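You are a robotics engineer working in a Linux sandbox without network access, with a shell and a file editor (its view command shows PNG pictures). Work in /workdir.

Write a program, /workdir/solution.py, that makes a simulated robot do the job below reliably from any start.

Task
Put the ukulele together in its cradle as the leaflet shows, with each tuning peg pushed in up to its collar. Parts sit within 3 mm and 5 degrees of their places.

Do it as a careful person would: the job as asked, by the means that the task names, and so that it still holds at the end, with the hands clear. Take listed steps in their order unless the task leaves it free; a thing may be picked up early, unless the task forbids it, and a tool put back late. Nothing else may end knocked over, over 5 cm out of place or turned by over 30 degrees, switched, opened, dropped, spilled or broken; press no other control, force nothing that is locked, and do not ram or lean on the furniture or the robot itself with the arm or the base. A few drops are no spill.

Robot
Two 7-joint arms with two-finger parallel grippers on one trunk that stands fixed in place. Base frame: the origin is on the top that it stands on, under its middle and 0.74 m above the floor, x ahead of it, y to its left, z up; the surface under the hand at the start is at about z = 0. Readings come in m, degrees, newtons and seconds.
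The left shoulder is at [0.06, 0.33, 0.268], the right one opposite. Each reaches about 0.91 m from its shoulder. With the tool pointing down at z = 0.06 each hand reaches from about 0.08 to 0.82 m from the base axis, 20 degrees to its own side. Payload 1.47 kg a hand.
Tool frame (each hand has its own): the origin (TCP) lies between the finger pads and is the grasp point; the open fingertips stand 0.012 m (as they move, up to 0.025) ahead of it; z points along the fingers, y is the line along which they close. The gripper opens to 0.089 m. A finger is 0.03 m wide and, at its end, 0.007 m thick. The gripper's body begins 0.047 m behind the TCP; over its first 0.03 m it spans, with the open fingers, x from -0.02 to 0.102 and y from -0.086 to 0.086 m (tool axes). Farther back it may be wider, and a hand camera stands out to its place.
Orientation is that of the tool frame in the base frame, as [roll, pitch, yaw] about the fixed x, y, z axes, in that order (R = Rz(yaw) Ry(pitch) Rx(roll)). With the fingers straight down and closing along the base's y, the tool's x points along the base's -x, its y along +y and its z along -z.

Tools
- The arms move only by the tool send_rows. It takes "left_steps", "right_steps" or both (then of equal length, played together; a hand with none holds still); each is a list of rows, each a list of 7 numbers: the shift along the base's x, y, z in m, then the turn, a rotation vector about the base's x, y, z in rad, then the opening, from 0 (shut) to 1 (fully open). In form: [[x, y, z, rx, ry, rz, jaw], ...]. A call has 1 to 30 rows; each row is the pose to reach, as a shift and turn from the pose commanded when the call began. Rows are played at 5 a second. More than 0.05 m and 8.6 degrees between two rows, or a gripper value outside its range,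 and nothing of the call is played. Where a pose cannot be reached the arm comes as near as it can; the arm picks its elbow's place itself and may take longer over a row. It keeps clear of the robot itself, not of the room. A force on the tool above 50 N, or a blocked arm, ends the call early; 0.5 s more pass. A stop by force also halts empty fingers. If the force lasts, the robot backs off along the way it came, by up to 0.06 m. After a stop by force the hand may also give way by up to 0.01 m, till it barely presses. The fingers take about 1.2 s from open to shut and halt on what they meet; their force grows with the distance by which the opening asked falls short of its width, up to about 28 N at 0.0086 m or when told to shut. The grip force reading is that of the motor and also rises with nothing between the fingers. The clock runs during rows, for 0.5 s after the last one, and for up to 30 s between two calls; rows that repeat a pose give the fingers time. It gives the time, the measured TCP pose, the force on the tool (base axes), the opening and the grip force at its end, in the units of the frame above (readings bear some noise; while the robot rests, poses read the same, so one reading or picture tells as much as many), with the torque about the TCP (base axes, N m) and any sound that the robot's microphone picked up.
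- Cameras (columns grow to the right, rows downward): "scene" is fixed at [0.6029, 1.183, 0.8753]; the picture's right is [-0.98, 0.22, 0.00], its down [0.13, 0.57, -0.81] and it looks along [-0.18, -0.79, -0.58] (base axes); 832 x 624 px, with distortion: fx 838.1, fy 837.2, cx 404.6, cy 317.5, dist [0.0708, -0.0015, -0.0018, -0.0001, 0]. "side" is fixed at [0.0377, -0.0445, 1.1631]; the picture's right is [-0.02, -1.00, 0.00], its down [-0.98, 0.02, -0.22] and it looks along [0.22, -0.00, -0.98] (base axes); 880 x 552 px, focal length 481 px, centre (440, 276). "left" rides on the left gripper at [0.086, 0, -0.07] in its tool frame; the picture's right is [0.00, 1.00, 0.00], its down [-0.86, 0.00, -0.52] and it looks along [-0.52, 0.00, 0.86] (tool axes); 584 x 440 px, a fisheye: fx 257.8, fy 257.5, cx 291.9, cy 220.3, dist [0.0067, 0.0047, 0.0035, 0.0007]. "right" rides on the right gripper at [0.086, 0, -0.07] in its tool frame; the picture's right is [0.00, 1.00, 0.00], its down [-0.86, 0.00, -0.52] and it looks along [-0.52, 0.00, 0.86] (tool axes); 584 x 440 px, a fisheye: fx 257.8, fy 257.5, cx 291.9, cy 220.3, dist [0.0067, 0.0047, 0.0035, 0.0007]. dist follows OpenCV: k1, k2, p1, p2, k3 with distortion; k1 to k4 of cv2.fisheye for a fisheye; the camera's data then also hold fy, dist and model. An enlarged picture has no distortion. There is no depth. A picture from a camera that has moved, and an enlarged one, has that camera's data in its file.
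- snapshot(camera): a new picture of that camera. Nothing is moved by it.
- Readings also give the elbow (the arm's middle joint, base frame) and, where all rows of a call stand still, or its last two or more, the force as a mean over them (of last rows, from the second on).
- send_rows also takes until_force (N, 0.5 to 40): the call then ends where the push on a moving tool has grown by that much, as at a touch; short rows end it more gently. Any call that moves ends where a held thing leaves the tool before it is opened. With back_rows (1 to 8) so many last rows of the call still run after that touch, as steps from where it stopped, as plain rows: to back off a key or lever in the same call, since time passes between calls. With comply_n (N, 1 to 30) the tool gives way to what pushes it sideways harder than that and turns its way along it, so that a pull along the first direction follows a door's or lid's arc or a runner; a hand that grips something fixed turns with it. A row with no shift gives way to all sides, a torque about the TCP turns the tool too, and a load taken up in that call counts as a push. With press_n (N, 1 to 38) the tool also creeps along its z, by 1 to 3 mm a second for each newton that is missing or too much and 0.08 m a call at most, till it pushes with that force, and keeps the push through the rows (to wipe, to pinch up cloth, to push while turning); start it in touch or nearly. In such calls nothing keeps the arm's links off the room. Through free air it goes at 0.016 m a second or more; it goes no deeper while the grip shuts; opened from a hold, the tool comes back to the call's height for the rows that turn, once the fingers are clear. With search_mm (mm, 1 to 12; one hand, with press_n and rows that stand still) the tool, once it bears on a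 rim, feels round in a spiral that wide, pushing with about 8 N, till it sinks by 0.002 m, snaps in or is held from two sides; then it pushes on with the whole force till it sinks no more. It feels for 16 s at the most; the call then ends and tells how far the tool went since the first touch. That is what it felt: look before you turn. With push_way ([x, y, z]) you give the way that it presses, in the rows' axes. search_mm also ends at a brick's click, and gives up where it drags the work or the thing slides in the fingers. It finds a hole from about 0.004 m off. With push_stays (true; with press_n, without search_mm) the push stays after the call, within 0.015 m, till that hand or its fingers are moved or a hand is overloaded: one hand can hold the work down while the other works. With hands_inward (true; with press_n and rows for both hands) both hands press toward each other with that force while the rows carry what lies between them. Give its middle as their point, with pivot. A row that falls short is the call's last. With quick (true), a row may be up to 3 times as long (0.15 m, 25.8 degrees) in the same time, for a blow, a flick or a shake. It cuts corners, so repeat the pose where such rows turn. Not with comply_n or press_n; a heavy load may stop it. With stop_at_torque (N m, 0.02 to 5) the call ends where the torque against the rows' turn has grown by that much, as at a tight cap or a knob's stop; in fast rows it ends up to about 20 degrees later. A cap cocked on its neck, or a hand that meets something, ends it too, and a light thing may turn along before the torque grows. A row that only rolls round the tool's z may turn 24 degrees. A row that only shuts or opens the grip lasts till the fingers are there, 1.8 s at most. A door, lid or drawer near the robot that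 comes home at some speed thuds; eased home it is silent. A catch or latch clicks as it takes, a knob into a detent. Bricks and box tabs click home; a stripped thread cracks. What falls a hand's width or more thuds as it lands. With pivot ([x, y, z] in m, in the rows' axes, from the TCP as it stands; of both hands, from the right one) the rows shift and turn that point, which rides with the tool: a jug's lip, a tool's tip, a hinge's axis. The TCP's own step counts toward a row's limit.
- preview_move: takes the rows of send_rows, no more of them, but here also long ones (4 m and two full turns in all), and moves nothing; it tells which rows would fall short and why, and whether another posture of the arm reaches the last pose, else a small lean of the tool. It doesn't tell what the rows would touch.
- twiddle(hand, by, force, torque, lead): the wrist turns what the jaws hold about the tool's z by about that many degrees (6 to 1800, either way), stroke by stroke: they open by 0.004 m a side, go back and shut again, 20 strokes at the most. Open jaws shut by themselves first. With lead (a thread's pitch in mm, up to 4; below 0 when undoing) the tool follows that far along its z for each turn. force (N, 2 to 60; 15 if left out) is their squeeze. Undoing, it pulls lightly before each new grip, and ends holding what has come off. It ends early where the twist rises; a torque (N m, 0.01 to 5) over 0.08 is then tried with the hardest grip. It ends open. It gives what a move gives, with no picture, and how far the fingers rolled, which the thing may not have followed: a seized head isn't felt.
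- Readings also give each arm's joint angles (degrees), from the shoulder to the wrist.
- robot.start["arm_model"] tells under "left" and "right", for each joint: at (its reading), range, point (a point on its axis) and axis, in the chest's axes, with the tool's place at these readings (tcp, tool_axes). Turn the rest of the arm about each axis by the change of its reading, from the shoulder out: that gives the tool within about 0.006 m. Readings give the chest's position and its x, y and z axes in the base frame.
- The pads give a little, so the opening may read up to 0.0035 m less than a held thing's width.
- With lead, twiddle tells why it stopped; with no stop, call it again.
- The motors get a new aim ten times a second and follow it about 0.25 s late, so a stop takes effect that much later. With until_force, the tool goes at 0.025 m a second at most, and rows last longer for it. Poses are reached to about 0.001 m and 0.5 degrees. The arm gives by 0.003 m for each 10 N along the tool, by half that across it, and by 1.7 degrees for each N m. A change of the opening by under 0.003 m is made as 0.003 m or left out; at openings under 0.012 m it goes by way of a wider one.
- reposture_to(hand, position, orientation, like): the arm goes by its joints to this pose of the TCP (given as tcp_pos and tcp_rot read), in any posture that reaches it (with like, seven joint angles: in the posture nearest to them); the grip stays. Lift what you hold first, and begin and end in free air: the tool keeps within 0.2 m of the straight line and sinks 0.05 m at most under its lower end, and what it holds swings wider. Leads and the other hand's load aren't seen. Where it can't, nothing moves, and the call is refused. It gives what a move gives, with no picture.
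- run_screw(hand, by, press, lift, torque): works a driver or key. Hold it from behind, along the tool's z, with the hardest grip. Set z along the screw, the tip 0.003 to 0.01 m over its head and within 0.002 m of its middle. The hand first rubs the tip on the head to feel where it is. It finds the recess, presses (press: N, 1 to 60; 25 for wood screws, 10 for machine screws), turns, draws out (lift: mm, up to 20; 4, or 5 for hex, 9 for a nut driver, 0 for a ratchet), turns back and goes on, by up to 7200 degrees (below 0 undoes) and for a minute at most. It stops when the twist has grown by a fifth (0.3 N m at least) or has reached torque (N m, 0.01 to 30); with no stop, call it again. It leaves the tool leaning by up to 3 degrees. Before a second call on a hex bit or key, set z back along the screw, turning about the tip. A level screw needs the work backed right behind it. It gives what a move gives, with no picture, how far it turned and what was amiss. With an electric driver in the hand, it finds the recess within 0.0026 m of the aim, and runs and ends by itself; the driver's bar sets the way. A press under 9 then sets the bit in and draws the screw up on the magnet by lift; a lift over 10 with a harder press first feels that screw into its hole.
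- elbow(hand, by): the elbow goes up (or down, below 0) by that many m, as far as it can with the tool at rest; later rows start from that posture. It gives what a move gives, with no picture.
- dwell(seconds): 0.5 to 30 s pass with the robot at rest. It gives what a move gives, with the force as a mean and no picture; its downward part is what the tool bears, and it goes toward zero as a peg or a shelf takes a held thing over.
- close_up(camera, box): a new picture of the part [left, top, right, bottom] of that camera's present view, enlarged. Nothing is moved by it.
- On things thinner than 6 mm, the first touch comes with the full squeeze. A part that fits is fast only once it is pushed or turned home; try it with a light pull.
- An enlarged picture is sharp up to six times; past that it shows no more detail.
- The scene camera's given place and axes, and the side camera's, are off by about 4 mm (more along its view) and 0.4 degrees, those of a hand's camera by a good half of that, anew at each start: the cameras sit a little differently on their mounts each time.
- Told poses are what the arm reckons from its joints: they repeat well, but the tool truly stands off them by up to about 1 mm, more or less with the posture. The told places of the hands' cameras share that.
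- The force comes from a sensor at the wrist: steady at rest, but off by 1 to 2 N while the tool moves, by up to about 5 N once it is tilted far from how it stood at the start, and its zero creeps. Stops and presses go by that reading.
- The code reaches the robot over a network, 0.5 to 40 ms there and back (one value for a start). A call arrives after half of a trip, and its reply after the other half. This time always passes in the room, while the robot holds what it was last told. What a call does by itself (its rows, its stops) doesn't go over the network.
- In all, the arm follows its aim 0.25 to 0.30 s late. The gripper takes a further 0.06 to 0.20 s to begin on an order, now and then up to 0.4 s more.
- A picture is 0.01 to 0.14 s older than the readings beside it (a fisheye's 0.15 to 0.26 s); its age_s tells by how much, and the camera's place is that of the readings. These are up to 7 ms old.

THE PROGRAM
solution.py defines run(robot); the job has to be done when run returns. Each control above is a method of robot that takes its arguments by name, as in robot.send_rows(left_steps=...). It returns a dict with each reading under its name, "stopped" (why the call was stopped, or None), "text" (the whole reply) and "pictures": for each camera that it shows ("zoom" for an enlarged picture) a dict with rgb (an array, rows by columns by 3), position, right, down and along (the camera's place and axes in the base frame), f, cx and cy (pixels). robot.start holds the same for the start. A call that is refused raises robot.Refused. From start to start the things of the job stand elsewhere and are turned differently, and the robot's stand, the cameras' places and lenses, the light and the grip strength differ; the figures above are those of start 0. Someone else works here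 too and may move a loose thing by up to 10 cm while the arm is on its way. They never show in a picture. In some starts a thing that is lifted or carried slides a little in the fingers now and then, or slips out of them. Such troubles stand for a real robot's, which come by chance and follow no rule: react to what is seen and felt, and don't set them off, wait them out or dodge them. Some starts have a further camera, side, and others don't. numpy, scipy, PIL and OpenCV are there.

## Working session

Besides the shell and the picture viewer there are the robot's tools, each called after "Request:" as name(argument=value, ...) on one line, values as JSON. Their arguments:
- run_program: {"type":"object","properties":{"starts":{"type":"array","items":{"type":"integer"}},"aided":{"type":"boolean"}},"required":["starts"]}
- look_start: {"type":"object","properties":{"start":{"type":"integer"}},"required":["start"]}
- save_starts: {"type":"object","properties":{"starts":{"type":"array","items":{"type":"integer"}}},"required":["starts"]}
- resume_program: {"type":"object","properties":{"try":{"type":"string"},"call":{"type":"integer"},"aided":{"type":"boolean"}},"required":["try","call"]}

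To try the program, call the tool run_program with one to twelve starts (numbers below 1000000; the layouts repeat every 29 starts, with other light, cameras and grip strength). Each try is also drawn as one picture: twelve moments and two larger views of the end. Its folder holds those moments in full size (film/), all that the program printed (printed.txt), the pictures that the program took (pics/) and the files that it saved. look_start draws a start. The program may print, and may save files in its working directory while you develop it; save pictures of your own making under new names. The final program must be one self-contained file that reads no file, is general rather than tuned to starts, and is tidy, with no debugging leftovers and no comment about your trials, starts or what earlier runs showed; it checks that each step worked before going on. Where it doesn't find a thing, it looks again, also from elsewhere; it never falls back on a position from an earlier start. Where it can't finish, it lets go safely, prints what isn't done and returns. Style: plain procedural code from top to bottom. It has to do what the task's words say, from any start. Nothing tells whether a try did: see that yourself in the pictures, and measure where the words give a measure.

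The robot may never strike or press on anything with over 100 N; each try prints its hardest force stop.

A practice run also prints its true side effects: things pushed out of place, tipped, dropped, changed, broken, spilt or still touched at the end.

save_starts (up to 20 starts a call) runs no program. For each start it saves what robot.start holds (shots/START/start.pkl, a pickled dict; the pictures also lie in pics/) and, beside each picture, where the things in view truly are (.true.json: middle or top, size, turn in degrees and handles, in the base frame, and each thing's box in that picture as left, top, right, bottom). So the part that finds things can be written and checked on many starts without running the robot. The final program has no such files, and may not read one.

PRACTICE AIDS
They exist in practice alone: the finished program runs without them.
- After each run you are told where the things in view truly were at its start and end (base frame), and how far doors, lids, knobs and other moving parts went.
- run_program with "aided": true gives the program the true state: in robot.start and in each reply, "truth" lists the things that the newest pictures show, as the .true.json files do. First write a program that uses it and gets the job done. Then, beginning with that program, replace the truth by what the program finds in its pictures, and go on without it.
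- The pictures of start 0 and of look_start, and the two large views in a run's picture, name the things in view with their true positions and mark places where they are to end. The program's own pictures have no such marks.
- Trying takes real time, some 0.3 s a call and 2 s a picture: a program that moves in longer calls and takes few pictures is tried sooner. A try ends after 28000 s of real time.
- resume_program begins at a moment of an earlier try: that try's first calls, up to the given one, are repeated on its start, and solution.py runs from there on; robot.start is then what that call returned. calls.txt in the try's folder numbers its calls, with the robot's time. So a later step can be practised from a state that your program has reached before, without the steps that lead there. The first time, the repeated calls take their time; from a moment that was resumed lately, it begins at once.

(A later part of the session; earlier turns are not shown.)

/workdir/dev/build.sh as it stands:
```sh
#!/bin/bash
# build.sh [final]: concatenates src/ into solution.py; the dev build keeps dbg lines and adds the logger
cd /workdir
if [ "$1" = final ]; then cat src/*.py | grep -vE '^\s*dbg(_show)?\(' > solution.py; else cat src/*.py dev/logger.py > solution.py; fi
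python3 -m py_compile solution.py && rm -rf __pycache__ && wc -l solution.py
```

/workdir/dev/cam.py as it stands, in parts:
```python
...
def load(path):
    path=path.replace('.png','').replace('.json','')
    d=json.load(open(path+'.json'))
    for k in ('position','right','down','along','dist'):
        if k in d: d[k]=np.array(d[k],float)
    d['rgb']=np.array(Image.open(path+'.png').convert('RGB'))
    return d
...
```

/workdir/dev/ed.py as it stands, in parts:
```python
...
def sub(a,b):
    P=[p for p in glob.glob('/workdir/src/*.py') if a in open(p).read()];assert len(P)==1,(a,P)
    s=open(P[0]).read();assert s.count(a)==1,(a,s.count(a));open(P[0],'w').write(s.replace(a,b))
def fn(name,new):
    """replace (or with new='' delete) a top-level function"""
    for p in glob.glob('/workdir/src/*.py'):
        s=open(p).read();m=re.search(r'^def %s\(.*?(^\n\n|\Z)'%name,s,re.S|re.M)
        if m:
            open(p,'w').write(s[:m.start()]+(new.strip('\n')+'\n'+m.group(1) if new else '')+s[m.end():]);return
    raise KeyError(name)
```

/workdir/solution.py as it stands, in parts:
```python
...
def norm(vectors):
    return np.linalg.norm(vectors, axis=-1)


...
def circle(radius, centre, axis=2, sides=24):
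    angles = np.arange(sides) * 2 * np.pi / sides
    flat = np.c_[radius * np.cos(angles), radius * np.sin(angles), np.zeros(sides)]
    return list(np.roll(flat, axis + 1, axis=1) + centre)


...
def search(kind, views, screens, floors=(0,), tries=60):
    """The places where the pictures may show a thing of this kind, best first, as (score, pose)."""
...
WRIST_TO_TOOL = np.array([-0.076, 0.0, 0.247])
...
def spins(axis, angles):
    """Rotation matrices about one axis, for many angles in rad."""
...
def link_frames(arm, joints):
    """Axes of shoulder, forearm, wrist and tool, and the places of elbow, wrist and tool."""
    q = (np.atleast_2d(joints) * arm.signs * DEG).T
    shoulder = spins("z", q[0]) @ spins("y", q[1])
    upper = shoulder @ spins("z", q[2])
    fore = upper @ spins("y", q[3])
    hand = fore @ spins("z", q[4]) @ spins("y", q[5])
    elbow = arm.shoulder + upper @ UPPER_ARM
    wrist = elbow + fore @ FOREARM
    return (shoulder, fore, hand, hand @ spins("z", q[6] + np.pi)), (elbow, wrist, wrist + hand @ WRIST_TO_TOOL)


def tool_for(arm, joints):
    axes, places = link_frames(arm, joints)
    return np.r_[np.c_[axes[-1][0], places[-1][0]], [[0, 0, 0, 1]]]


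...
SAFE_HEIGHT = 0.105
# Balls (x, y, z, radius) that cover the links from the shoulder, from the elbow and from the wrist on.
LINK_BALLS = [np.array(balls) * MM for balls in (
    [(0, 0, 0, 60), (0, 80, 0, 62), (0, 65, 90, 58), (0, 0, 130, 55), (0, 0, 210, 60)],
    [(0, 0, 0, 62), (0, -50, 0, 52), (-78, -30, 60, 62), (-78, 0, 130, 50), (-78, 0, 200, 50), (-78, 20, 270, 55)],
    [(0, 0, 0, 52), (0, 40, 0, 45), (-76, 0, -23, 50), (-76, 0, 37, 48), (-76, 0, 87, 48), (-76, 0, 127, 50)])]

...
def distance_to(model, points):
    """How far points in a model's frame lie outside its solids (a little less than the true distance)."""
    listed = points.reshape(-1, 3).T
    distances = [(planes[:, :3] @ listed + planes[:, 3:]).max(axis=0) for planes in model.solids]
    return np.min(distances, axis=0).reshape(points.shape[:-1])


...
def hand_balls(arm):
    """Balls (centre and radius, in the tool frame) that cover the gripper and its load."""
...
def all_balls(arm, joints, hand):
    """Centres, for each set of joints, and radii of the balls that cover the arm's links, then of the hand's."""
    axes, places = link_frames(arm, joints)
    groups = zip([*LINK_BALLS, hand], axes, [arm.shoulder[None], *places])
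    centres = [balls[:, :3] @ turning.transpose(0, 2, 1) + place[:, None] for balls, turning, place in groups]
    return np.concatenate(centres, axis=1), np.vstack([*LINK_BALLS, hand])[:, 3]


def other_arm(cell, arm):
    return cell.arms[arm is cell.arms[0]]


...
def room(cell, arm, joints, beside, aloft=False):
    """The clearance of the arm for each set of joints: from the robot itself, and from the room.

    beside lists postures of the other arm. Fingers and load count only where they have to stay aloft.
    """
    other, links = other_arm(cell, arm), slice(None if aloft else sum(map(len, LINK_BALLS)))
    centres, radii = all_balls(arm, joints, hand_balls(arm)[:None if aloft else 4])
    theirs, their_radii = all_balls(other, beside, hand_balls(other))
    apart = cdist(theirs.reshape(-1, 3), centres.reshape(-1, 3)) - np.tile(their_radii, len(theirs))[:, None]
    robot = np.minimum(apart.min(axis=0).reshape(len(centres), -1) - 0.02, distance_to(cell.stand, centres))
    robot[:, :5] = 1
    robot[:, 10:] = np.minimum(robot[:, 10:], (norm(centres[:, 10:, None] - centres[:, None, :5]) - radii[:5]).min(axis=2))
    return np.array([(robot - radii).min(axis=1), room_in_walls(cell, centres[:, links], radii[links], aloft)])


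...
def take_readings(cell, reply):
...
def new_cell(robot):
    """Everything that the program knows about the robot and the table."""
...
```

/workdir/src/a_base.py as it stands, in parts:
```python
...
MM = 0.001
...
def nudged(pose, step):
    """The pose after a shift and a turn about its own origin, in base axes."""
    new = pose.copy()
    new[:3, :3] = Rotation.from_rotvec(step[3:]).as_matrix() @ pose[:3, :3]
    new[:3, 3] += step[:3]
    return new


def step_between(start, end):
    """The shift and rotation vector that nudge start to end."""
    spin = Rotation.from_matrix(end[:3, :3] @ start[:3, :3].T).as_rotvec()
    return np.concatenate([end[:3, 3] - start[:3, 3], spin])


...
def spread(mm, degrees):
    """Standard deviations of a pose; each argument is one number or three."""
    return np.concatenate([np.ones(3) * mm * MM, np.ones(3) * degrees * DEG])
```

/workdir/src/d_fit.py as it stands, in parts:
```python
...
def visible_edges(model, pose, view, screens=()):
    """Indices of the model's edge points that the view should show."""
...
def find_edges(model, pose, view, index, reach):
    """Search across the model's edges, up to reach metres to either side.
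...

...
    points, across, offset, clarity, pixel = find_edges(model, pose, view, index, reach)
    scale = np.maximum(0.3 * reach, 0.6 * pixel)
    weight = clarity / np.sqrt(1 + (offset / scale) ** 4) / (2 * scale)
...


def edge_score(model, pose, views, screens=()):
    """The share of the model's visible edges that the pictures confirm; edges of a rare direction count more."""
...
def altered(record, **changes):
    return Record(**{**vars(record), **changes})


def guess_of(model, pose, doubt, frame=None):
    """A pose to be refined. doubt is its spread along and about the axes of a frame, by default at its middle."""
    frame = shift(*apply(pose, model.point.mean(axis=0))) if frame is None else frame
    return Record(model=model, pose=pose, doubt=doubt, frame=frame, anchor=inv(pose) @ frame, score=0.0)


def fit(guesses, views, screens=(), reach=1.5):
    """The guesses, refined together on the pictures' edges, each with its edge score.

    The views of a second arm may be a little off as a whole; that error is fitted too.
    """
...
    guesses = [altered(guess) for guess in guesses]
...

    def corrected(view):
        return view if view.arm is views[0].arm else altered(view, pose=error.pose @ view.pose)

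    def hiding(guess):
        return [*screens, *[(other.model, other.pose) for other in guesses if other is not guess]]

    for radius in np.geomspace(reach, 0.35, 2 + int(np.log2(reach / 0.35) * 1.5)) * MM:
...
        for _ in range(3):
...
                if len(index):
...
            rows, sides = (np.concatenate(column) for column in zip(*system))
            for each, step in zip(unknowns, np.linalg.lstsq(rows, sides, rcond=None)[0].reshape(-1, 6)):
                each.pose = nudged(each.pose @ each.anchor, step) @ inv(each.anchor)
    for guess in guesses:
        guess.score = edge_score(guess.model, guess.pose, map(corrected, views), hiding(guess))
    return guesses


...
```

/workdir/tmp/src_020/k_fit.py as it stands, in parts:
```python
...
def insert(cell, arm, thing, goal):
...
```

```bash
cd /workdir && cat dev/ed.py && cat > tmp/e.py <<'EOF'
import sys; sys.path.insert(0,'dev')
from ed import *
fn('edge_equations','''def edge_equations(model, pose, view, index, reach, *centres):
    """Weighted linear equations for nudges about some centres that lay the model on the picture's edges."""
    points, across, offset, clarity, pixel = find_edges(model, pose, view, index, reach)
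    scale = np.maximum(0.3 * reach, 0.6 * pixel)
    weight = clarity / np.sqrt(1 + (offset / scale) ** 4) / (2 * scale)
    return np.hstack([np.c_[across, np.cross(points - centre, across)] for centre in centres]) * weight[:, None], offset * weight
''')
fn('fit','''def fit(guesses, views, screens=(), reach=1.5):
    """The guesses, refined together on the pictures' edges, each with its edge score.

    The views of a second arm may be a little off as a whole; that error is fitted too.
    """
    error = guess_of(None, np.eye(4), spread(1, 0.15), guesses[-1].frame)
    guesses = [altered(guess) for guess in guesses]
    unknowns, pairs = [*guesses, error], list(itertools.product(guesses, views))
    centres = [each.frame[:3, 3] for each in unknowns]
    belief = block_diag(*[np.kron(np.eye(2), each.frame[:3, :3].T) / each.doubt[:, None] for each in unknowns])

    def corrected(view):
        return view if view.arm is views[0].arm else altered(view, pose=error.pose @ view.pose)

    def hiding(guess):
        return [*screens, *[(other.model, other.pose) for other in guesses if other is not guess]]

    for radius in np.geomspace(reach, 0.35, 2 + int(np.log2(reach / 0.35) * 1.5)) * MM:
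        shown = [visible_edges(guess.model, guess.pose, corrected(view), hiding(guess)) for guess, view in pairs]
        for _ in range(3):
            system = [(belief, belief @ np.concatenate([step_between(each.pose @ each.anchor, each.frame) for each in unknowns]))]
            for (guess, view), index in zip(pairs, shown):
                if len(index):
                    rows, sides = edge_equations(guess.model, guess.pose, corrected(view), index, radius, *centres)
                    moved = [1.0 * (each is guess) for each in guesses] + [-1.0 * (view.arm is not views[0].arm)]
                    system.append((rows * np.repeat(moved, 6), sides))
            rows, sides = (np.concatenate(column) for column in zip(*system))
            for each, step in zip(unknowns, np.linalg.lstsq(rows, sides, rcond=None)[0].reshape(-1, 6)):
                each.pose = nudged(each.pose @ each.anchor, step) @ inv(each.anchor)
    for guess in guesses:
        guess.score = edge_score(guess.model, guess.pose, map(corrected, views), hiding(guess))
    return guesses
''')
EOF
python3 tmp/e.py && dev/build.sh && for s in 87 89 91 96 99 100 101 102; do echo == $s; grep -E "TROUBLE|REFUSED" runs/021_start$s/dbg.txt | sed 's/^\[[0-9]*\] //' | cut -c1-150 | sort | uniq -c; done; cat dev/logger.py
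```

```text
import re,glob
def sub(a,b):
    P=[p for p in glob.glob('/workdir/src/*.py') if a in open(p).read()];assert len(P)==1,(a,P)
    s=open(P[0]).read();assert s.count(a)==1,(a,s.count(a));open(P[0],'w').write(s.replace(a,b))
def fn(name,new):
    """replace (or with new='' delete) a top-level function"""
    for p in glob.glob('/workdir/src/*.py'):
        s=open(p).read();m=re.search(r'^def %s\(.*?(^\n\n|\Z)'%name,s,re.S|re.M)
        if m:
            open(p,'w').write(s[:m.start()]+(new.strip('\n')+'\n'+m.group(1) if new else '')+s[m.end():]);return
    raise KeyError(name)
2005 solution.py
== 87
      7 TROUBLE the brace cannot be made out at its seat @ install/bring_to_seat/sight_seat
== 89
     12 REFUSED reposture_to it found no way there; nothing moved
      4 TROUBLE the brace cannot be made out at its seat @ install/bring_to_seat/sight_seat
      3 TROUBLE the right arm did not arrive: None @ install/bring_to_seat/step_aside/travel/fly/swing/swing/swing/swing/move/balk
== 91
      5 TROUBLE the brace cannot be made out at its seat @ install/bring_to_seat/sight_seat
      1 TROUBLE the brace is not where it was seen @ install/fetch/pick_up/inspect/locate/miss
      1 TROUBLE the fingers missed the brace @ install/fetch/pick_up/grasp
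== 96
      7 TROUBLE the brace cannot be made out at its seat @ install/bring_to_seat/sight_seat
== 99
      7 TROUBLE the brace cannot be made out at its seat @ install/bring_to_seat/sight_seat
== 100
      5 TROUBLE the brace cannot be made out at its seat @ install/bring_to_seat/sight_seat
      1 TROUBLE the brace slipped out of the fingers @ install/bring_to_seat/step_aside/travel/fly/swing/take_readings
      1 TROUBLE there is no grip on the brace @ install/fetch/pick_up
== 101
      7 TROUBLE the brace cannot be made out at its seat @ install/bring_to_seat/sight_seat
== 102
      7 TROUBLE the brace cannot be made out at its seat @ install/bring_to_seat/sight_seat


# development wrapper
import pickle as _pk, time as _time, traceback as _tb
_LOG, _TXT, _SHOW = [], [], []


def _fmt(x):
    if isinstance(x, (np.ndarray, float, np.floating)) or (isinstance(x, tuple) and x and isinstance(x[0], (float, np.floating))):
        return str(np.round(x, 2).tolist()).replace(', ', ' ')
    return str(x)


def dbg(*a):
    _TXT.append('[%d] ' % (len(_LOG) - 1) + ' '.join(map(_fmt, a)))


def dbg_show(tag, views, model, pose, screens):
    names = {id(k.model): n for n, k in KINDS.items()}; names[id(CRADLE)] = 'cradle'
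    _SHOW.append((len(_LOG) - 1, tag, [(v.call, v.pose.copy()) for v in views], names[id(model)], pose, [(names[id(m)], p) for m, p in screens if id(m) in names]))


def pstr(T):
    return _fmt(T[:3, 3] / MM) + _fmt(Rotation.from_matrix(T[:3, :3]).as_euler('xyz', degrees=True))


_picture = picture


def picture(*a, **k):
    v = _picture(*a, **k); v.call = len(_LOG) - 1
    return v


class _Proxy:
    def __init__(self, robot):
        self._r = robot; self.start = robot.start; self.Refused = robot.Refused
        _LOG.append(('start', {}, {k: v for k, v in robot.start.items() if k != 'pictures'}))

    def __getattr__(self, name):
        def call(**kw):
            try:
                r = getattr(self._r, name)(**kw)
            except self._r.Refused as e:
                _LOG.append((name, kw, {'refused': str(e)})); dbg('REFUSED', name, e); raise
            _LOG.append((name, kw, {k: v for k, v in r.items() if k != 'pictures'}))
            if name != 'close_up':
                for l in r['text'].split('\n'):
                    if not l.startswith(('clock:', 'left_', 'right_', 'chest ', 'left joints', 'right joints', 'head pan', 'stops so far', 'hardest press')): dbg('SAYS', l.split('; the commanded')[0].replace('the force on the tool changed by as much as was asked','touch')[:170])
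            return r
        return call


_run = run


def run(robot):
    t0 = _time.time(); c0 = _time.process_time()
    try:
        _run(_Proxy(robot))
    except Exception:
        dbg(_tb.format_exc()); raise
    finally:
        dbg('real', _time.time() - t0, 'cpu', _time.process_time() - c0)
        _pk.dump(_LOG, open('log.pkl', 'wb')); _pk.dump(_SHOW, open('show.pkl', 'wb')); open('dbg.txt', 'w').write('\n'.join(_TXT) + '\n')
```

```bash
cd /workdir && grep -vE "found [^b]|found body|found bri" runs/021_start100/dbg.txt | cut -c1-200 | tail -32; echo; grep -vE "found [^b]|found body|found bri" runs/021_start91/dbg.txt | cut -c1-200 | sed -n 4,16p
```

```text
[170] TROUBLE the brace cannot be made out at its seat @ install/bring_to_seat/sight_seat
[175] SAYS stopped in row 28 (left hand): touch
[182] plan brace left True 3.7 1.06 10 19.0 [0.0 0.0 12.8][180.0 0.0 -0.0] [72.0 23.0 -2.0 123.0 1.0 34.0 -128.0]
[191] locate brace 0.86 [226.27 -137.08 15.81][-0.0 -0.02 162.25] moved [0.09 0.15]
[191] plan brace left True 3.29 1.06 10 19.0 [0.0 0.0 12.8][180.0 0.0 -0.0] [72.0 23.0 -1.0 123.0 1.0 34.0 -128.0]
[196] grasped 9.9 10 [-0.2 0.4 0.6]
[198] held 0.87 [0.46 -0.63 0.39 -0.28 0.04 -0.1]
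[203] sight 1 [0.0 0.51] host [0.35 0.01 56.8 -0.31 180.0 -0.63] part [-0.11 0.36 0.08 0.19 0.91 -0.02]
[203] TROUBLE the brace cannot be made out at its seat @ install/bring_to_seat/sight_seat
[208] SAYS stopped in row 28 (left hand): touch
[215] plan brace left True 3.68 1.06 10 19.0 [0.0 0.0 12.8][180.0 0.0 -0.0] [72.0 23.0 -2.0 123.0 1.0 34.0 -128.0]
[224] locate brace 0.85 [226.67 -137.99 14.61][0.0 0.02 162.25] moved [1.23 0.18]
[224] plan brace left True 3.34 1.06 10 19.0 [0.0 0.0 12.8][180.0 0.0 -0.0] [72.0 24.0 -1.0 123.0 1.0 34.0 -128.0]
[229] grasped 9.9 10 [0.0 0.3 0.2]
[231] held 0.88 [0.55 -0.35 -0.84 -0.11 0.37 -0.06]
[236] sight 1 [0.0 0.57] host [0.65 0.31 55.7 -0.16 179.4 0.0] part [-0.19 0.05 -0.25 0.04 1.15 0.09]
[236] TROUBLE the brace cannot be made out at its seat @ install/bring_to_seat/sight_seat
[241] SAYS stopped in row 26 (left hand): touch
[248] plan brace left True 3.66 1.06 10 19.0 [0.0 0.0 12.8][180.0 0.0 -0.0] [72.0 23.0 -1.0 123.0 1.0 34.0 -128.0]
[257] locate brace 0.84 [226.94 -138.17 15.81][-0.0 -0.01 162.28] moved [0.58 0.1]
[257] plan brace left True 3.26 1.06 10 19.0 [0.0 0.0 12.8][180.0 0.0 -0.0] [72.0 23.0 -1.0 122.0 1.0 34.0 -128.0]
[262] grasped 9.9 10 [-0.5 0.8 0.6]
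[264] held 0.88 [-0.1 -0.24 0.13 -0.03 0.18 -0.15]
[266] SAYS heard: thud
[266] SAYS stopped (left hand): the held thing left the tool
[266] TROUBLE the brace slipped out of the fingers @ install/bring_to_seat/step_aside/travel/fly/swing/take_readings
[282] found brace [(0.76, [277.0, -98.0, 6.0]), (0.5, [342.0, -14.0, 3.0])]
[282] plan brace
[290] locate brace 0.63 [285.12 -93.14 7.37][72.67 -0.2 111.24] moved [2.63 11.42]
[290] plan brace
[290] TROUBLE there is no grip on the brace @ install/fetch/pick_up
[293] real 740.44 cpu 143.04

[67] found brace [(0.82, [330.0, -467.0, 7.0]), (0.4, [461.0, -89.0, 15.0])]
[81] plan brace right True 3.59 1.06 10 19.0 [-0.0 0.0 -28.8][0.0 0.0 180.0] [-26.0 -6.0 -1.0 165.0 -9.0 19.0 -32.0]
[89] locate brace 0.86 [329.19 -465.99 15.9][-4.31 -0.08 14.34] moved [0.86 0.63]
[89] plan brace right True 3.29 1.06 10 19.0 [0.0 0.0 12.8][180.0 0.0 -0.0] [-30.0 -6.0 4.0 166.0 -9.0 18.0 -32.0]
[94] grasped 10.0 10 [0.1 0.2 0.1]
[96] held 0.79 [-0.09 -0.37 0.07 -0.13 -0.25 -0.11]
[101] sight 1 [0.0 0.64] host [-0.22 -69.77 57.44 -179.8 0.31 -0.0] part [-0.12 -0.12 -0.16 -0.07 0.79 -0.02]
[101] TROUBLE the brace cannot be made out at its seat @ install/bring_to_seat/sight_seat
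[106] SAYS stopped in row 28 (right hand): touch
[112] plan brace right True 3.65 1.06 10 19.0 [0.0 0.0 12.8][180.0 0.0 -0.0] [-29.0 -6.0 3.0 165.0 -9.0 18.0 -32.0]
[120] locate brace 0.83 [330.79 -466.63 16.24][-4.23 -0.23 14.32] moved [1.07 0.12]
[120] plan brace right True 3.21 1.06 10 19.0 [0.0 0.0 12.8][180.0 0.0 -0.0] [-28.0 -6.0 2.0 165.0 -9.0 18.0 -32.0]
[125] grasped 0.0 10 [0.2 0.3 0.3]
```

```bash
cd /workdir && cat dev/lg.py | head -30; python3 dev/lg.py 21 89 94 102; grep -n -B6 "did not arrive" runs/021_start89/dbg.txt | head -12 | cut -c1-160
```

```text
# lg.py run start from to [hand]: prints the calls
import sys,pickle,numpy as np
n,s,a,b=map(int,sys.argv[1:5]);L=pickle.load(open('/workdir/runs/%03d_start%d/log.pkl'%(n,s),'rb'))
f=lambda x,d=0:' '.join(f'{v:.{d}f}' for v in x)
for i in range(a,min(b+1,len(L))):
    name,kw,r=L[i]
    if name=='close_up': continue
    h=kw.get('hand') or ('left' if 'left_steps' in kw else 'right' if 'right_steps' in kw else None)
    if h is None: continue
    o={k:v for k,v in kw.items() if k not in('hand','position','orientation','like','push_way') and 'steps' not in k}
    t=f'{i} {name[:4]} {h[0]} '+(f"like[{f(kw['like'])}] " if 'like' in kw else f"n{len(kw[h+'_steps'])}[{f(np.array(kw[h+'_steps'][-1][:3])*1e3,1)}] " if name=='send_rows' else '')+(str(o) if o else '')
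    if 'refused' in r: print(t,'REFUSED',r['refused'][:60]);continue
    print(t,f"p[{f(np.array(r[h+'_tcp_pos'])*1e3,1)}]",f"q[{f(r[h+'_joint angles'])}]" if '-f' not in sys.argv else f"r[{f(r[h+'_tcp_rot'],1)}] F[{f(r[h+'_wrist_force'],1)}] M[{f(r[h+'_moment'],2)}] o{r[h+'_opening']*1e3:.1f}",(r.get('stopped') or '')[:50])
94 send r n3[0.0 0.0 0.0]  p[137.5 53.8 27.8] q[68 9 10 145 -4 26 -16] 
95 send r n8[0.0 -0.1 30.0]  p[137.3 53.8 58.0] q[67 4 11 145 -1 31 -18] 
97 send r n6[-0.2 0.0 87.0]  p[137.2 53.6 145.0] q[67 -8 12 140 2 48 -20] 
98 repo r like[67 42 -1 70 -0 68 -114]  REFUSED it found no way there; nothing moved
99 repo r like[67 17 6 105 1 58 -67]  REFUSED it found no way there; nothing moved
100 repo r like[67 4 9 123 2 53 -44]  REFUSED it found no way there; nothing moved
101 repo r like[67 -2 10 132 2 50 -32]  p[154.1 91.2 156.6] q[66 -2 11 132 2 50 -32] 
102 repo r like[67 4 9 123 2 53 -44]  REFUSED it found no way there; nothing moved
21-[96] held 0.82 [0.28 -0.45 -1.01 -0.29 0.31 -0.08]
22-[98] REFUSED reposture_to it found no way there; nothing moved
23-[99] REFUSED reposture_to it found no way there; nothing moved
24-[100] REFUSED reposture_to it found no way there; nothing moved
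25-[102] REFUSED reposture_to it found no way there; nothing moved
26-[103] SAYS right hand out of reach, approached as far as the arm can: row 2 (row 2: the arm would meet the other arm; short by 0.017 m and 4.0 degrees)
27:[103] TROUBLE the right arm did not arrive: None @ install/bring_to_seat/step_aside/travel/fly/swing/swing/swing/swing/move/balk
--
33-[129] held 0.82 [0.26 -0.81 -0.22 -0.3 0.1 -0.14]
34-[131] REFUSED reposture_to it found no way there; nothing moved
35-[132] REFUSED reposture_to it found no way there; nothing moved
36-[133] REFUSED reposture_to it found no way there; nothing moved
```

```bash
cd /workdir && ls runs/021_start89/film | head -20; python3 - <<'EOF'
import pickle,numpy as np,sys
sys.path.insert(0,'.')
import solution as S
L=pickle.load(open('runs/021_start89/log.pkl','rb'))
class R: start=L[0][2]
cell=S.new_cell(R)
S.take_readings(cell,L[103][2])
l,r=cell.arms
print(l.joints,r.joints,l.signs,r.signs,L[103][2]['right_tcp_pos'],L[103][2]['right_tcp_rot'])
a,ra=S.all_balls(l,l.joints,S.hand_balls(l));b,rb=S.all_balls(r,r.joints,S.hand_balls(r))
D=S.cdist(a[0],b[0])-ra[:,None]-rb
for k in np.argsort(D.ravel())[:4]:
    i,j=np.unravel_index(k,D.shape);print(i,j,D[i,j].round(3),a[0,i].round(3),b[0,j].round(3))
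print((S.distance_to(cell.stand,b[0])-rb).round(3))
print(a[0,:5].round(3))
EOF
```

```text
00_0s.png
01_27s.png
02_43s.png
03_71s.png
04_94s.png
05_142s.png
06_217s.png
07_256s.png
08_319s.png
09_396s.png
10_464s.png
11_554s.png
[-3.410e+01 -2.220e+01 -6.000e-01  9.020e+01 -1.000e-01  1.118e+02
  4.000e-01] [ 65.6   1.6  10.3 126.8   1.9  51.4 -38.9] [-1.  1. -1.  1. -1.  1. -1.] [1. 1. 1. 1. 1. 1. 1.] [0.1654, 0.112, 0.1613] [-178.8, -1.3, 113.7]
0 17 0.077 [0.06  0.33  0.268] [0.134 0.189 0.238]
0 18 0.11 [0.06  0.33  0.268] [0.148 0.156 0.262]
0 16 0.135 [0.06  0.33  0.268] [0.169 0.11  0.281]
6 13 0.136 [0.037 0.254 0.559] [0.173 0.108 0.431]
[-0.062 -0.055  0.03   0.073  0.148  0.227  0.237  0.232  0.186  0.167
  0.133  0.158  0.13   0.126  0.126  0.125  0.109  0.061  0.097  0.103
  0.069  0.061  0.063  0.084  0.08 ]
[[ 0.06   0.33   0.268]
 [ 0.015  0.396  0.268]
 [-0.005  0.365  0.351]
 [ 0.019  0.302  0.388]
 [-0.006  0.285  0.462]]
```

View /workdir/runs/021_start89/film.png

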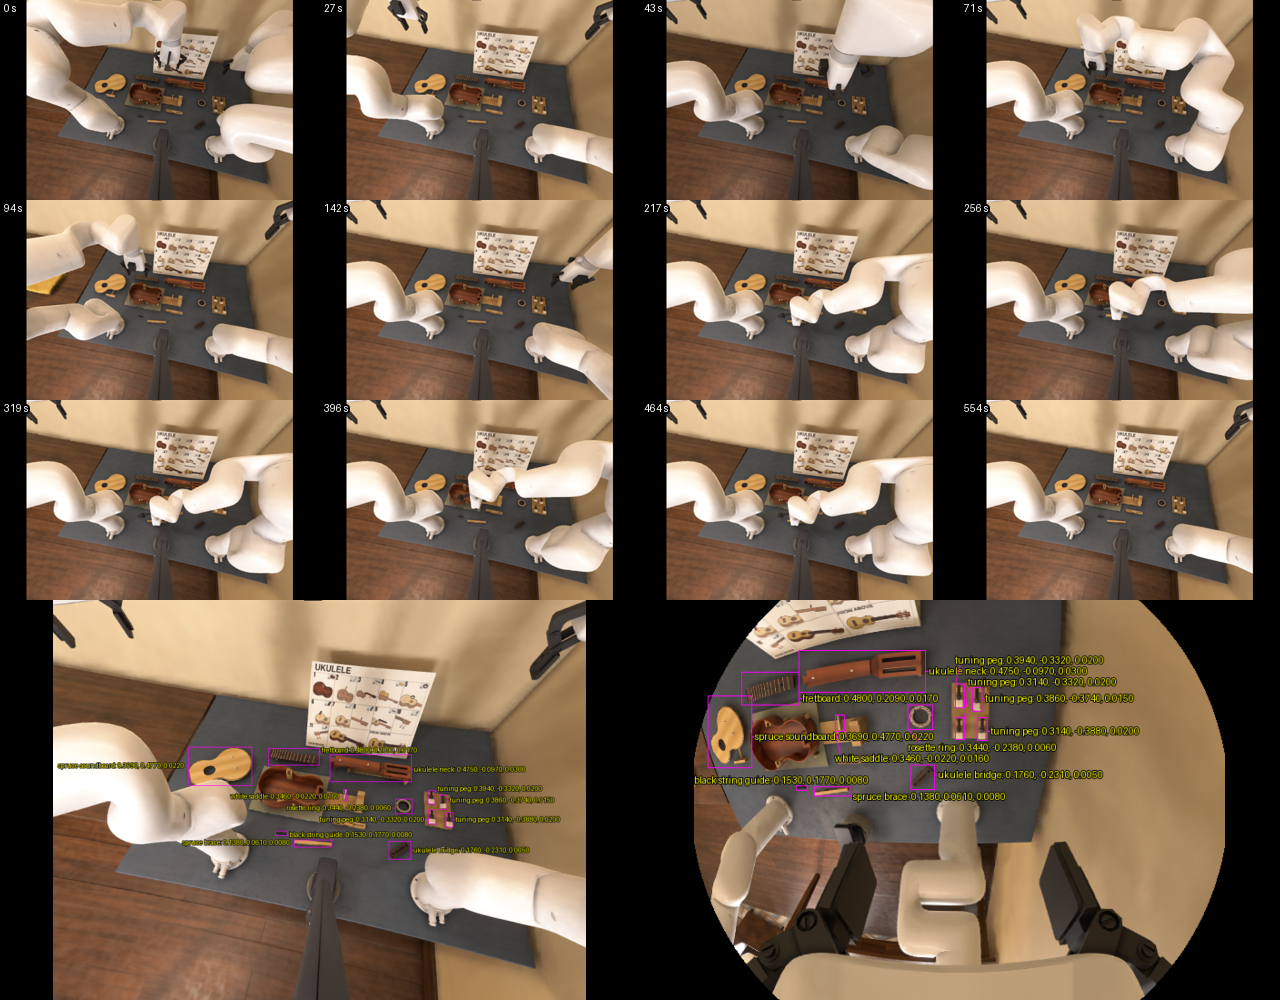

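```bash
cd /workdir && python3 - <<'EOF'
import pickle,numpy as np,sys,cv2
sys.path.insert(0,'.')
import solution as S
ims=[]
for s in range(0,29):
    st=pickle.load(open(f'shots/{s}/start.pkl','rb'))
    if 'side' not in st['pictures'] : continue
    class R: start=st
    cell=S.new_cell(R)
    for cam in ('side','scene'):
        p=st['pictures'][cam];im=np.ascontiguousarray(np.asarray(p['rgb'])[...,::-1]).copy()
        Rm=np.array([p['right'],p['down'],p['along']])
        for arm in cell.arms:
            c,r=S.all_balls(arm,arm.joints,S.hand_balls(arm))
            for k,(x,rr) in enumerate(zip(c[0,:17],r)):
                l=Rm@(x-p['position'])
                if l[2]>0.1: cv2.circle(im,(int(p['f']*l[0]/l[2]+p['cx']),int(p['f']*l[1]/l[2]+p['cy'])),int(p['f']*rr/l[2]),(0,0,255) if k<5 else (0,160,0) if k<11 else (255,0,0),1)
        ims.append(cv2.resize(im,(640,440)))
    if len(ims)>=4: break
cv2.imwrite('tmp/a.png',np.vstack([np.hstack(ims[:2]),np.hstack(ims[2:4])]))
for n in 'left','right':
    m=st['arm_model'][n];print(n,np.round(m['at']),np.round(m['axis'],2).tolist(),np.round(m['point'],3).tolist())
EOF
```

```text
left [  43.   -7.   11.  102.    1.   85. -127.] [[0.0, 0.0, -1.0], [0.68, 0.74, 0.0], [0.08, -0.08, -0.99], [0.8, 0.6, 0.02], [-0.6, 0.8, 0.09], [0.8, 0.6, 0.0], [-0.0, 0.0, 1.0]] [[0.06, 0.33, 0.0], [0.06, 0.33, 0.0], [0.035, 0.353, 0.291], [0.066, 0.311, 0.297], [0.274, 0.032, 0.344], [0.274, 0.032, 0.344], [0.32, -0.029, 0.247]]
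right [-72. -19.  40. 116.  12.  79. 144.] [[0.0, 0.0, 1.0], [0.95, 0.3, 0.0], [-0.1, 0.3, 0.95], [0.54, 0.82, -0.21], [0.8, -0.57, -0.2], [0.58, 0.81, 0.0], [0.0, 0.0, -1.0]] [[0.06, -0.33, 0.0], [0.06, -0.33, 0.0], [0.032, -0.241, 0.278], [0.076, -0.267, 0.29], [0.37, -0.458, 0.296], [0.37, -0.458, 0.296], [0.432, -0.503, 0.2]]
```

View /workdir/tmp/a.png

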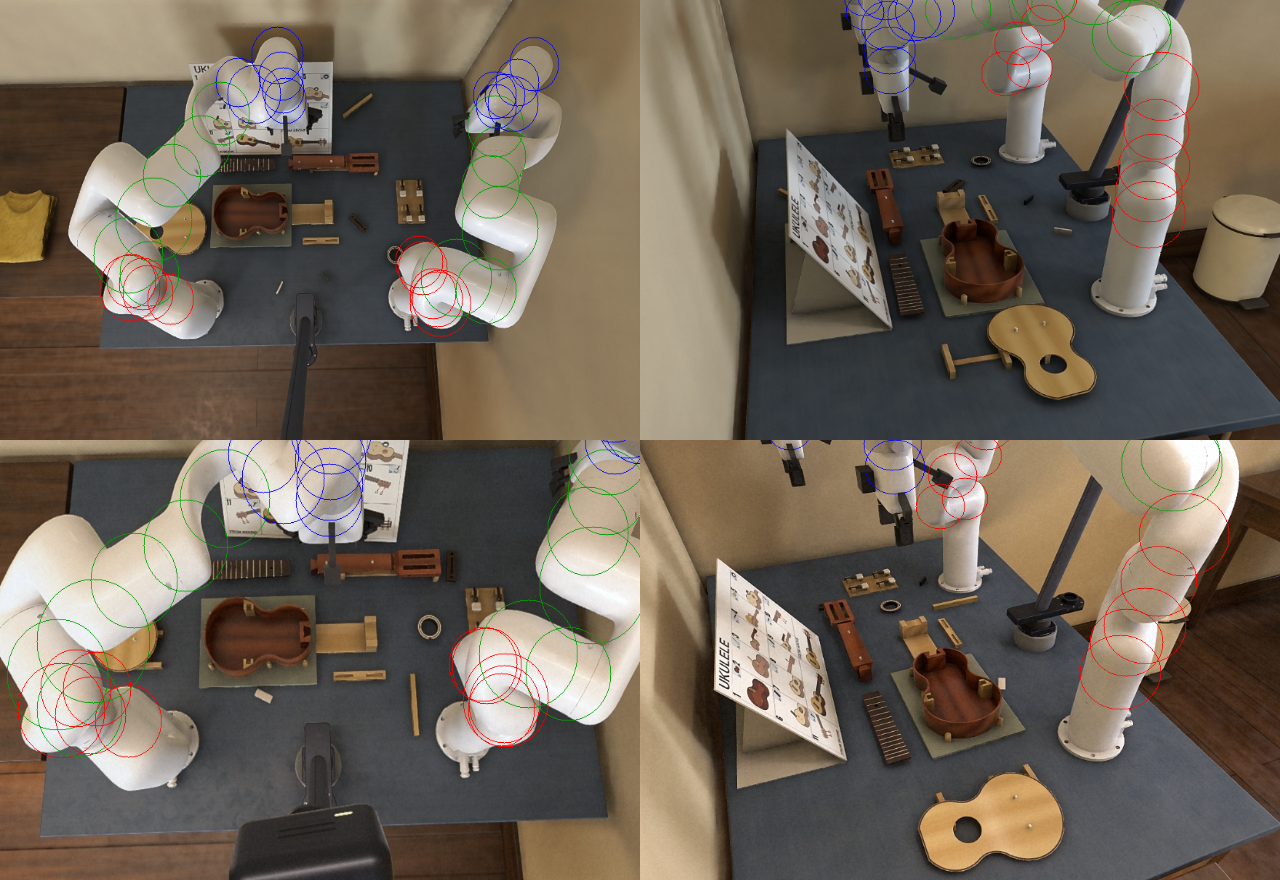

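```bash
cd /workdir && cat > tmp/e.py <<'EOF'
import sys; sys.path.insert(0,'dev')
from ed import *
sub('[(0, 0, 0, 62), (0, -50, 0, 52), (-78, -30, 60, 62), (-78, 0, 130, 50), (-78, 0, 200, 50), (-78, 20, 270, 55)],',
    '[(0, 0, 0, 58), (0, -80, 0, 55), (-78, -70, 70, 55), (-78, 0, 80, 52), (-78, 0, 140, 50), (-78, 0, 200, 50), (-78, -40, 270, 55)],')
sub('[(0, 0, 0, 52), (0, 40, 0, 45),','[(0, 0, 0, 52), (0, -45, 0, 45),')
sub('''    centres = [balls[:, :3] @ turning''','''    centres = [balls[:, :3] * [1, arm.signs[0], 1] @ turning''')
sub("# Balls (x, y, z, radius) that cover the links from the shoulder, from the elbow and from the wrist on.",
    "# Balls (x, y, z, radius) that cover the right arm from the shoulder, from the elbow and from the wrist on.\n# The left arm is its mirror image.")
EOF
python3 tmp/e.py; dev/build.sh; cat > tmp/ov.py <<'EOF'
import pickle,numpy as np,sys,cv2
sys.path.insert(0,'.')
import solution as S
ims=[]
for s in range(0,29):
    st=pickle.load(open(f'shots/{s}/start.pkl','rb'))
    if 'side' not in st['pictures'] : continue
    class R: start=st
    cell=S.new_cell(R)
    for cam in ('side',):
        p=st['pictures'][cam];im=np.ascontiguousarray(np.asarray(p['rgb'])[...,::-1]).copy()
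        Rm=np.array([p['right'],p['down'],p['along']])
        for arm in cell.arms:
            c,r=S.all_balls(arm,arm.joints,S.hand_balls(arm))
            for k,(x,rr) in enumerate(zip(c[0],r)):
                l=Rm@(x-p['position'])
                if l[2]>0.1: cv2.circle(im,(int(p['f']*l[0]/l[2]+p['cx']),int(p['f']*l[1]/l[2]+p['cy'])),int(p['f']*rr/l[2]),(0,0,255) if k<5 else (0,160,0) if k<12 else (255,0,0),1)
        ims.append(cv2.resize(im,(640,420)))
    if len(ims)>=4: break
cv2.imwrite('tmp/a.png',np.vstack([np.hstack(ims[:2]),np.hstack(ims[2:4])]))
EOF
python3 tmp/ov.py
```

```text
2006 solution.py
```

View /workdir/tmp/a.png

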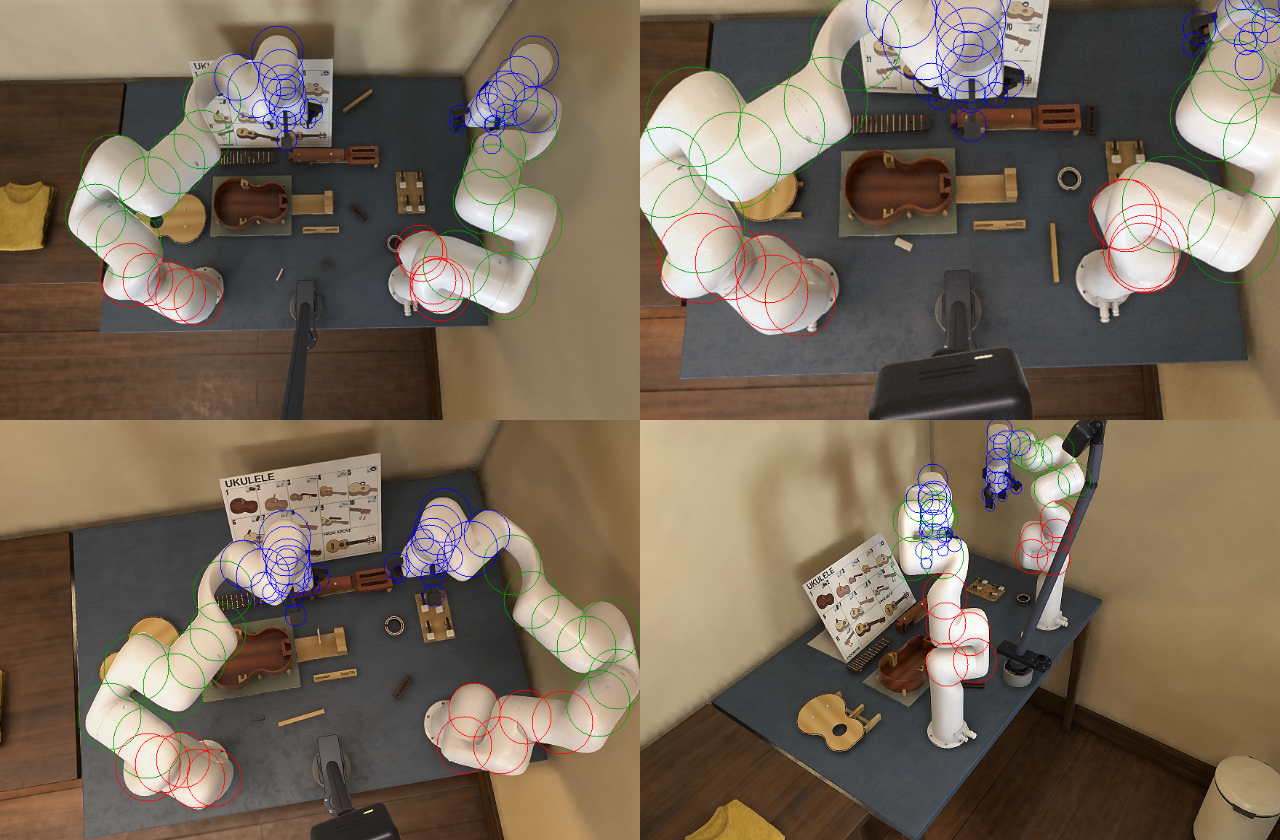

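```bash
cd /workdir && cat > tmp/e.py <<'EOF'
import sys; sys.path.insert(0,'dev')
from ed import *
sub(''' (-78, 0, 200, 50), (-78, -40, 270, 55)],
    [(0, 0, 0, 52), (0, -45, 0, 45), ''',''' (-78, 0, 200, 48)],
    [(0, -50, -85, 42), (0, -60, 0, 48), (0, 0, 0, 50)],
    [''')
sub('''    """Axes of shoulder, forearm, wrist and tool, and the places of elbow, wrist and tool."""''','''    """The axes and the origins of shoulder, forearm, wrist, hand and tool."""''')
sub('''    hand = fore @ spins("z", q[4]) @ spins("y", q[5])
''','''    rolled = fore @ spins("z", q[4])
    hand = rolled @ spins("y", q[5])
''')
sub('''    return (shoulder, fore, hand, hand @ spins("z", q[6] + np.pi)), (elbow, wrist, wrist + hand @ WRIST_TO_TOOL)''',
'''    return ((shoulder, fore, rolled, hand, hand @ spins("z", q[6] + np.pi)),
            (arm.shoulder[None], elbow, wrist, wrist, wrist + hand @ WRIST_TO_TOOL))''')
sub('''    axes, places = link_frames(arm, joints)
    groups = zip([*LINK_BALLS, hand], axes, [arm.shoulder[None], *places])
''','''    groups = zip([*LINK_BALLS, hand], *link_frames(arm, joints))
''')
sub('robot[:, 10:] = np.minimum(robot[:, 10:], (norm(centres[:, 10:, None]','robot[:, 11:] = np.minimum(robot[:, 11:], (norm(centres[:, 11:, None]')
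sub("# Balls (x, y, z, radius) that cover the right arm from the shoulder, from the elbow and from the wrist on.\n# The left arm is its mirror image.",
    "# Balls (x, y, z, radius) that cover shoulder, forearm, wrist and hand of the right arm; the left is its mirror image.")
EOF
python3 tmp/e.py; dev/build.sh; cat dev/mk.sh; python3 - <<'EOF'
import pickle,numpy as np,sys,glob,re
sys.path.insert(0,'.')
import solution as S
for d in sorted(glob.glob('runs/0*/log.pkl')):
    L=pickle.load(open(d,'rb'))
    if 'arm_model' not in L[0][2]: continue
    class R: start=L[0][2]
    cell=S.new_cell(R);lo=[]
    for i,(n,kw,r) in enumerate(L):
        if 'left_tcp_pos' not in r or n=='close_up': continue
        S.take_readings(cell,r)
        c=[S.room(cell,a,a.joints,S.other_arm(cell,a).joints)[0,0] for a in cell.arms]
        m=re.search(r'(left|right) hand out of reach.*?row \d+: ([^;]*)',r.get('text',''))
        if m: print(d[5:16],i,m.group(1),m.group(2)[:50],np.round(c,3))
        else: lo.append((round(min(c),3),i))
    if min(lo)[0]<0.01: print(d[5:16],'ok min',min(lo))
EOF
```

```text
2007 solution.py
#!/bin/bash
cd /workdir/dev; (python3 mock.py 0 "$@" & python3 mock.py 1 "$@"; wait) > /workdir/tmp/mock.txt 2>&1; grep -vE "^The uku|^Stopped" /workdir/tmp/mock.txt | sort -n | cut -c1-230 | tail -40Traceback (most recent call last):
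  File "<stdin>", line 6, in <module>
KeyError: 2
```

```bash
cd /workdir && cat > dev/oor.py <<'EOF'
# oor.py [first run]: my clearance where the sim said 'out of reach'
import pickle,numpy as np,sys,glob,re
sys.path.insert(0,'/workdir')
import solution as S
for d in sorted(glob.glob('/workdir/runs/0*/log.pkl')):
    tag=d.split('/')[-2]
    if int(tag[:3])<int(sys.argv[1]): continue
    L=pickle.load(open(d,'rb'))
    if 'arm_model' not in L[0][2]: continue
    class R: start=L[0][2]
    cell=S.new_cell(R);lo=[]
    for i,(n,kw,r) in enumerate(L):
        if 'left_tcp_pos' not in r or n=='close_up': continue
        S.take_readings(cell,r)
        c=[S.room(cell,a,a.joints,S.other_arm(cell,a).joints)[0,0] for a in cell.arms]
        m=re.search(r'(left|right) hand out of reach.*?\(row \d+: ([^;]*)',r.get('text',''))
        if m: print(tag,i,m.group(1),m.group(2)[:50],np.round(c,3))
        else: lo.append((round(float(min(c)),3),i))
    if min(lo)[0]<0.005: print(tag,'ok min',min(lo))
EOF
python3 dev/oor.py 15
```

```text
016_start39 73 left the arm would meet the other arm [0.026 0.091]
016_start39 77 left the arm would meet the other arm [0.026 0.092]
016_start39 81 left the arm would meet the other arm [0.026 0.091]
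017_start39 90 left the arm would meet the other arm [0.026 0.089]
017_start39 108 right the arm would meet the robot's body [0.218 0.026]
017_start39 117 left the arm would meet the other arm [0.027 0.089]
017_start39 ok min (-0.009, 370)
017_start43 216 right the arm would meet the robot's body [0.218 0.03 ]
017_start43 222 right the arm would meet the robot's body [0.218 0.029]
021_start89 103 right the arm would meet the other arm [ 0.152 -0.021]
021_start89 136 right the arm would meet the other arm [ 0.15  -0.022]
021_start89 169 right the arm would meet the other arm [ 0.151 -0.022]
021_start89 ok min (-0.022, 104)
```

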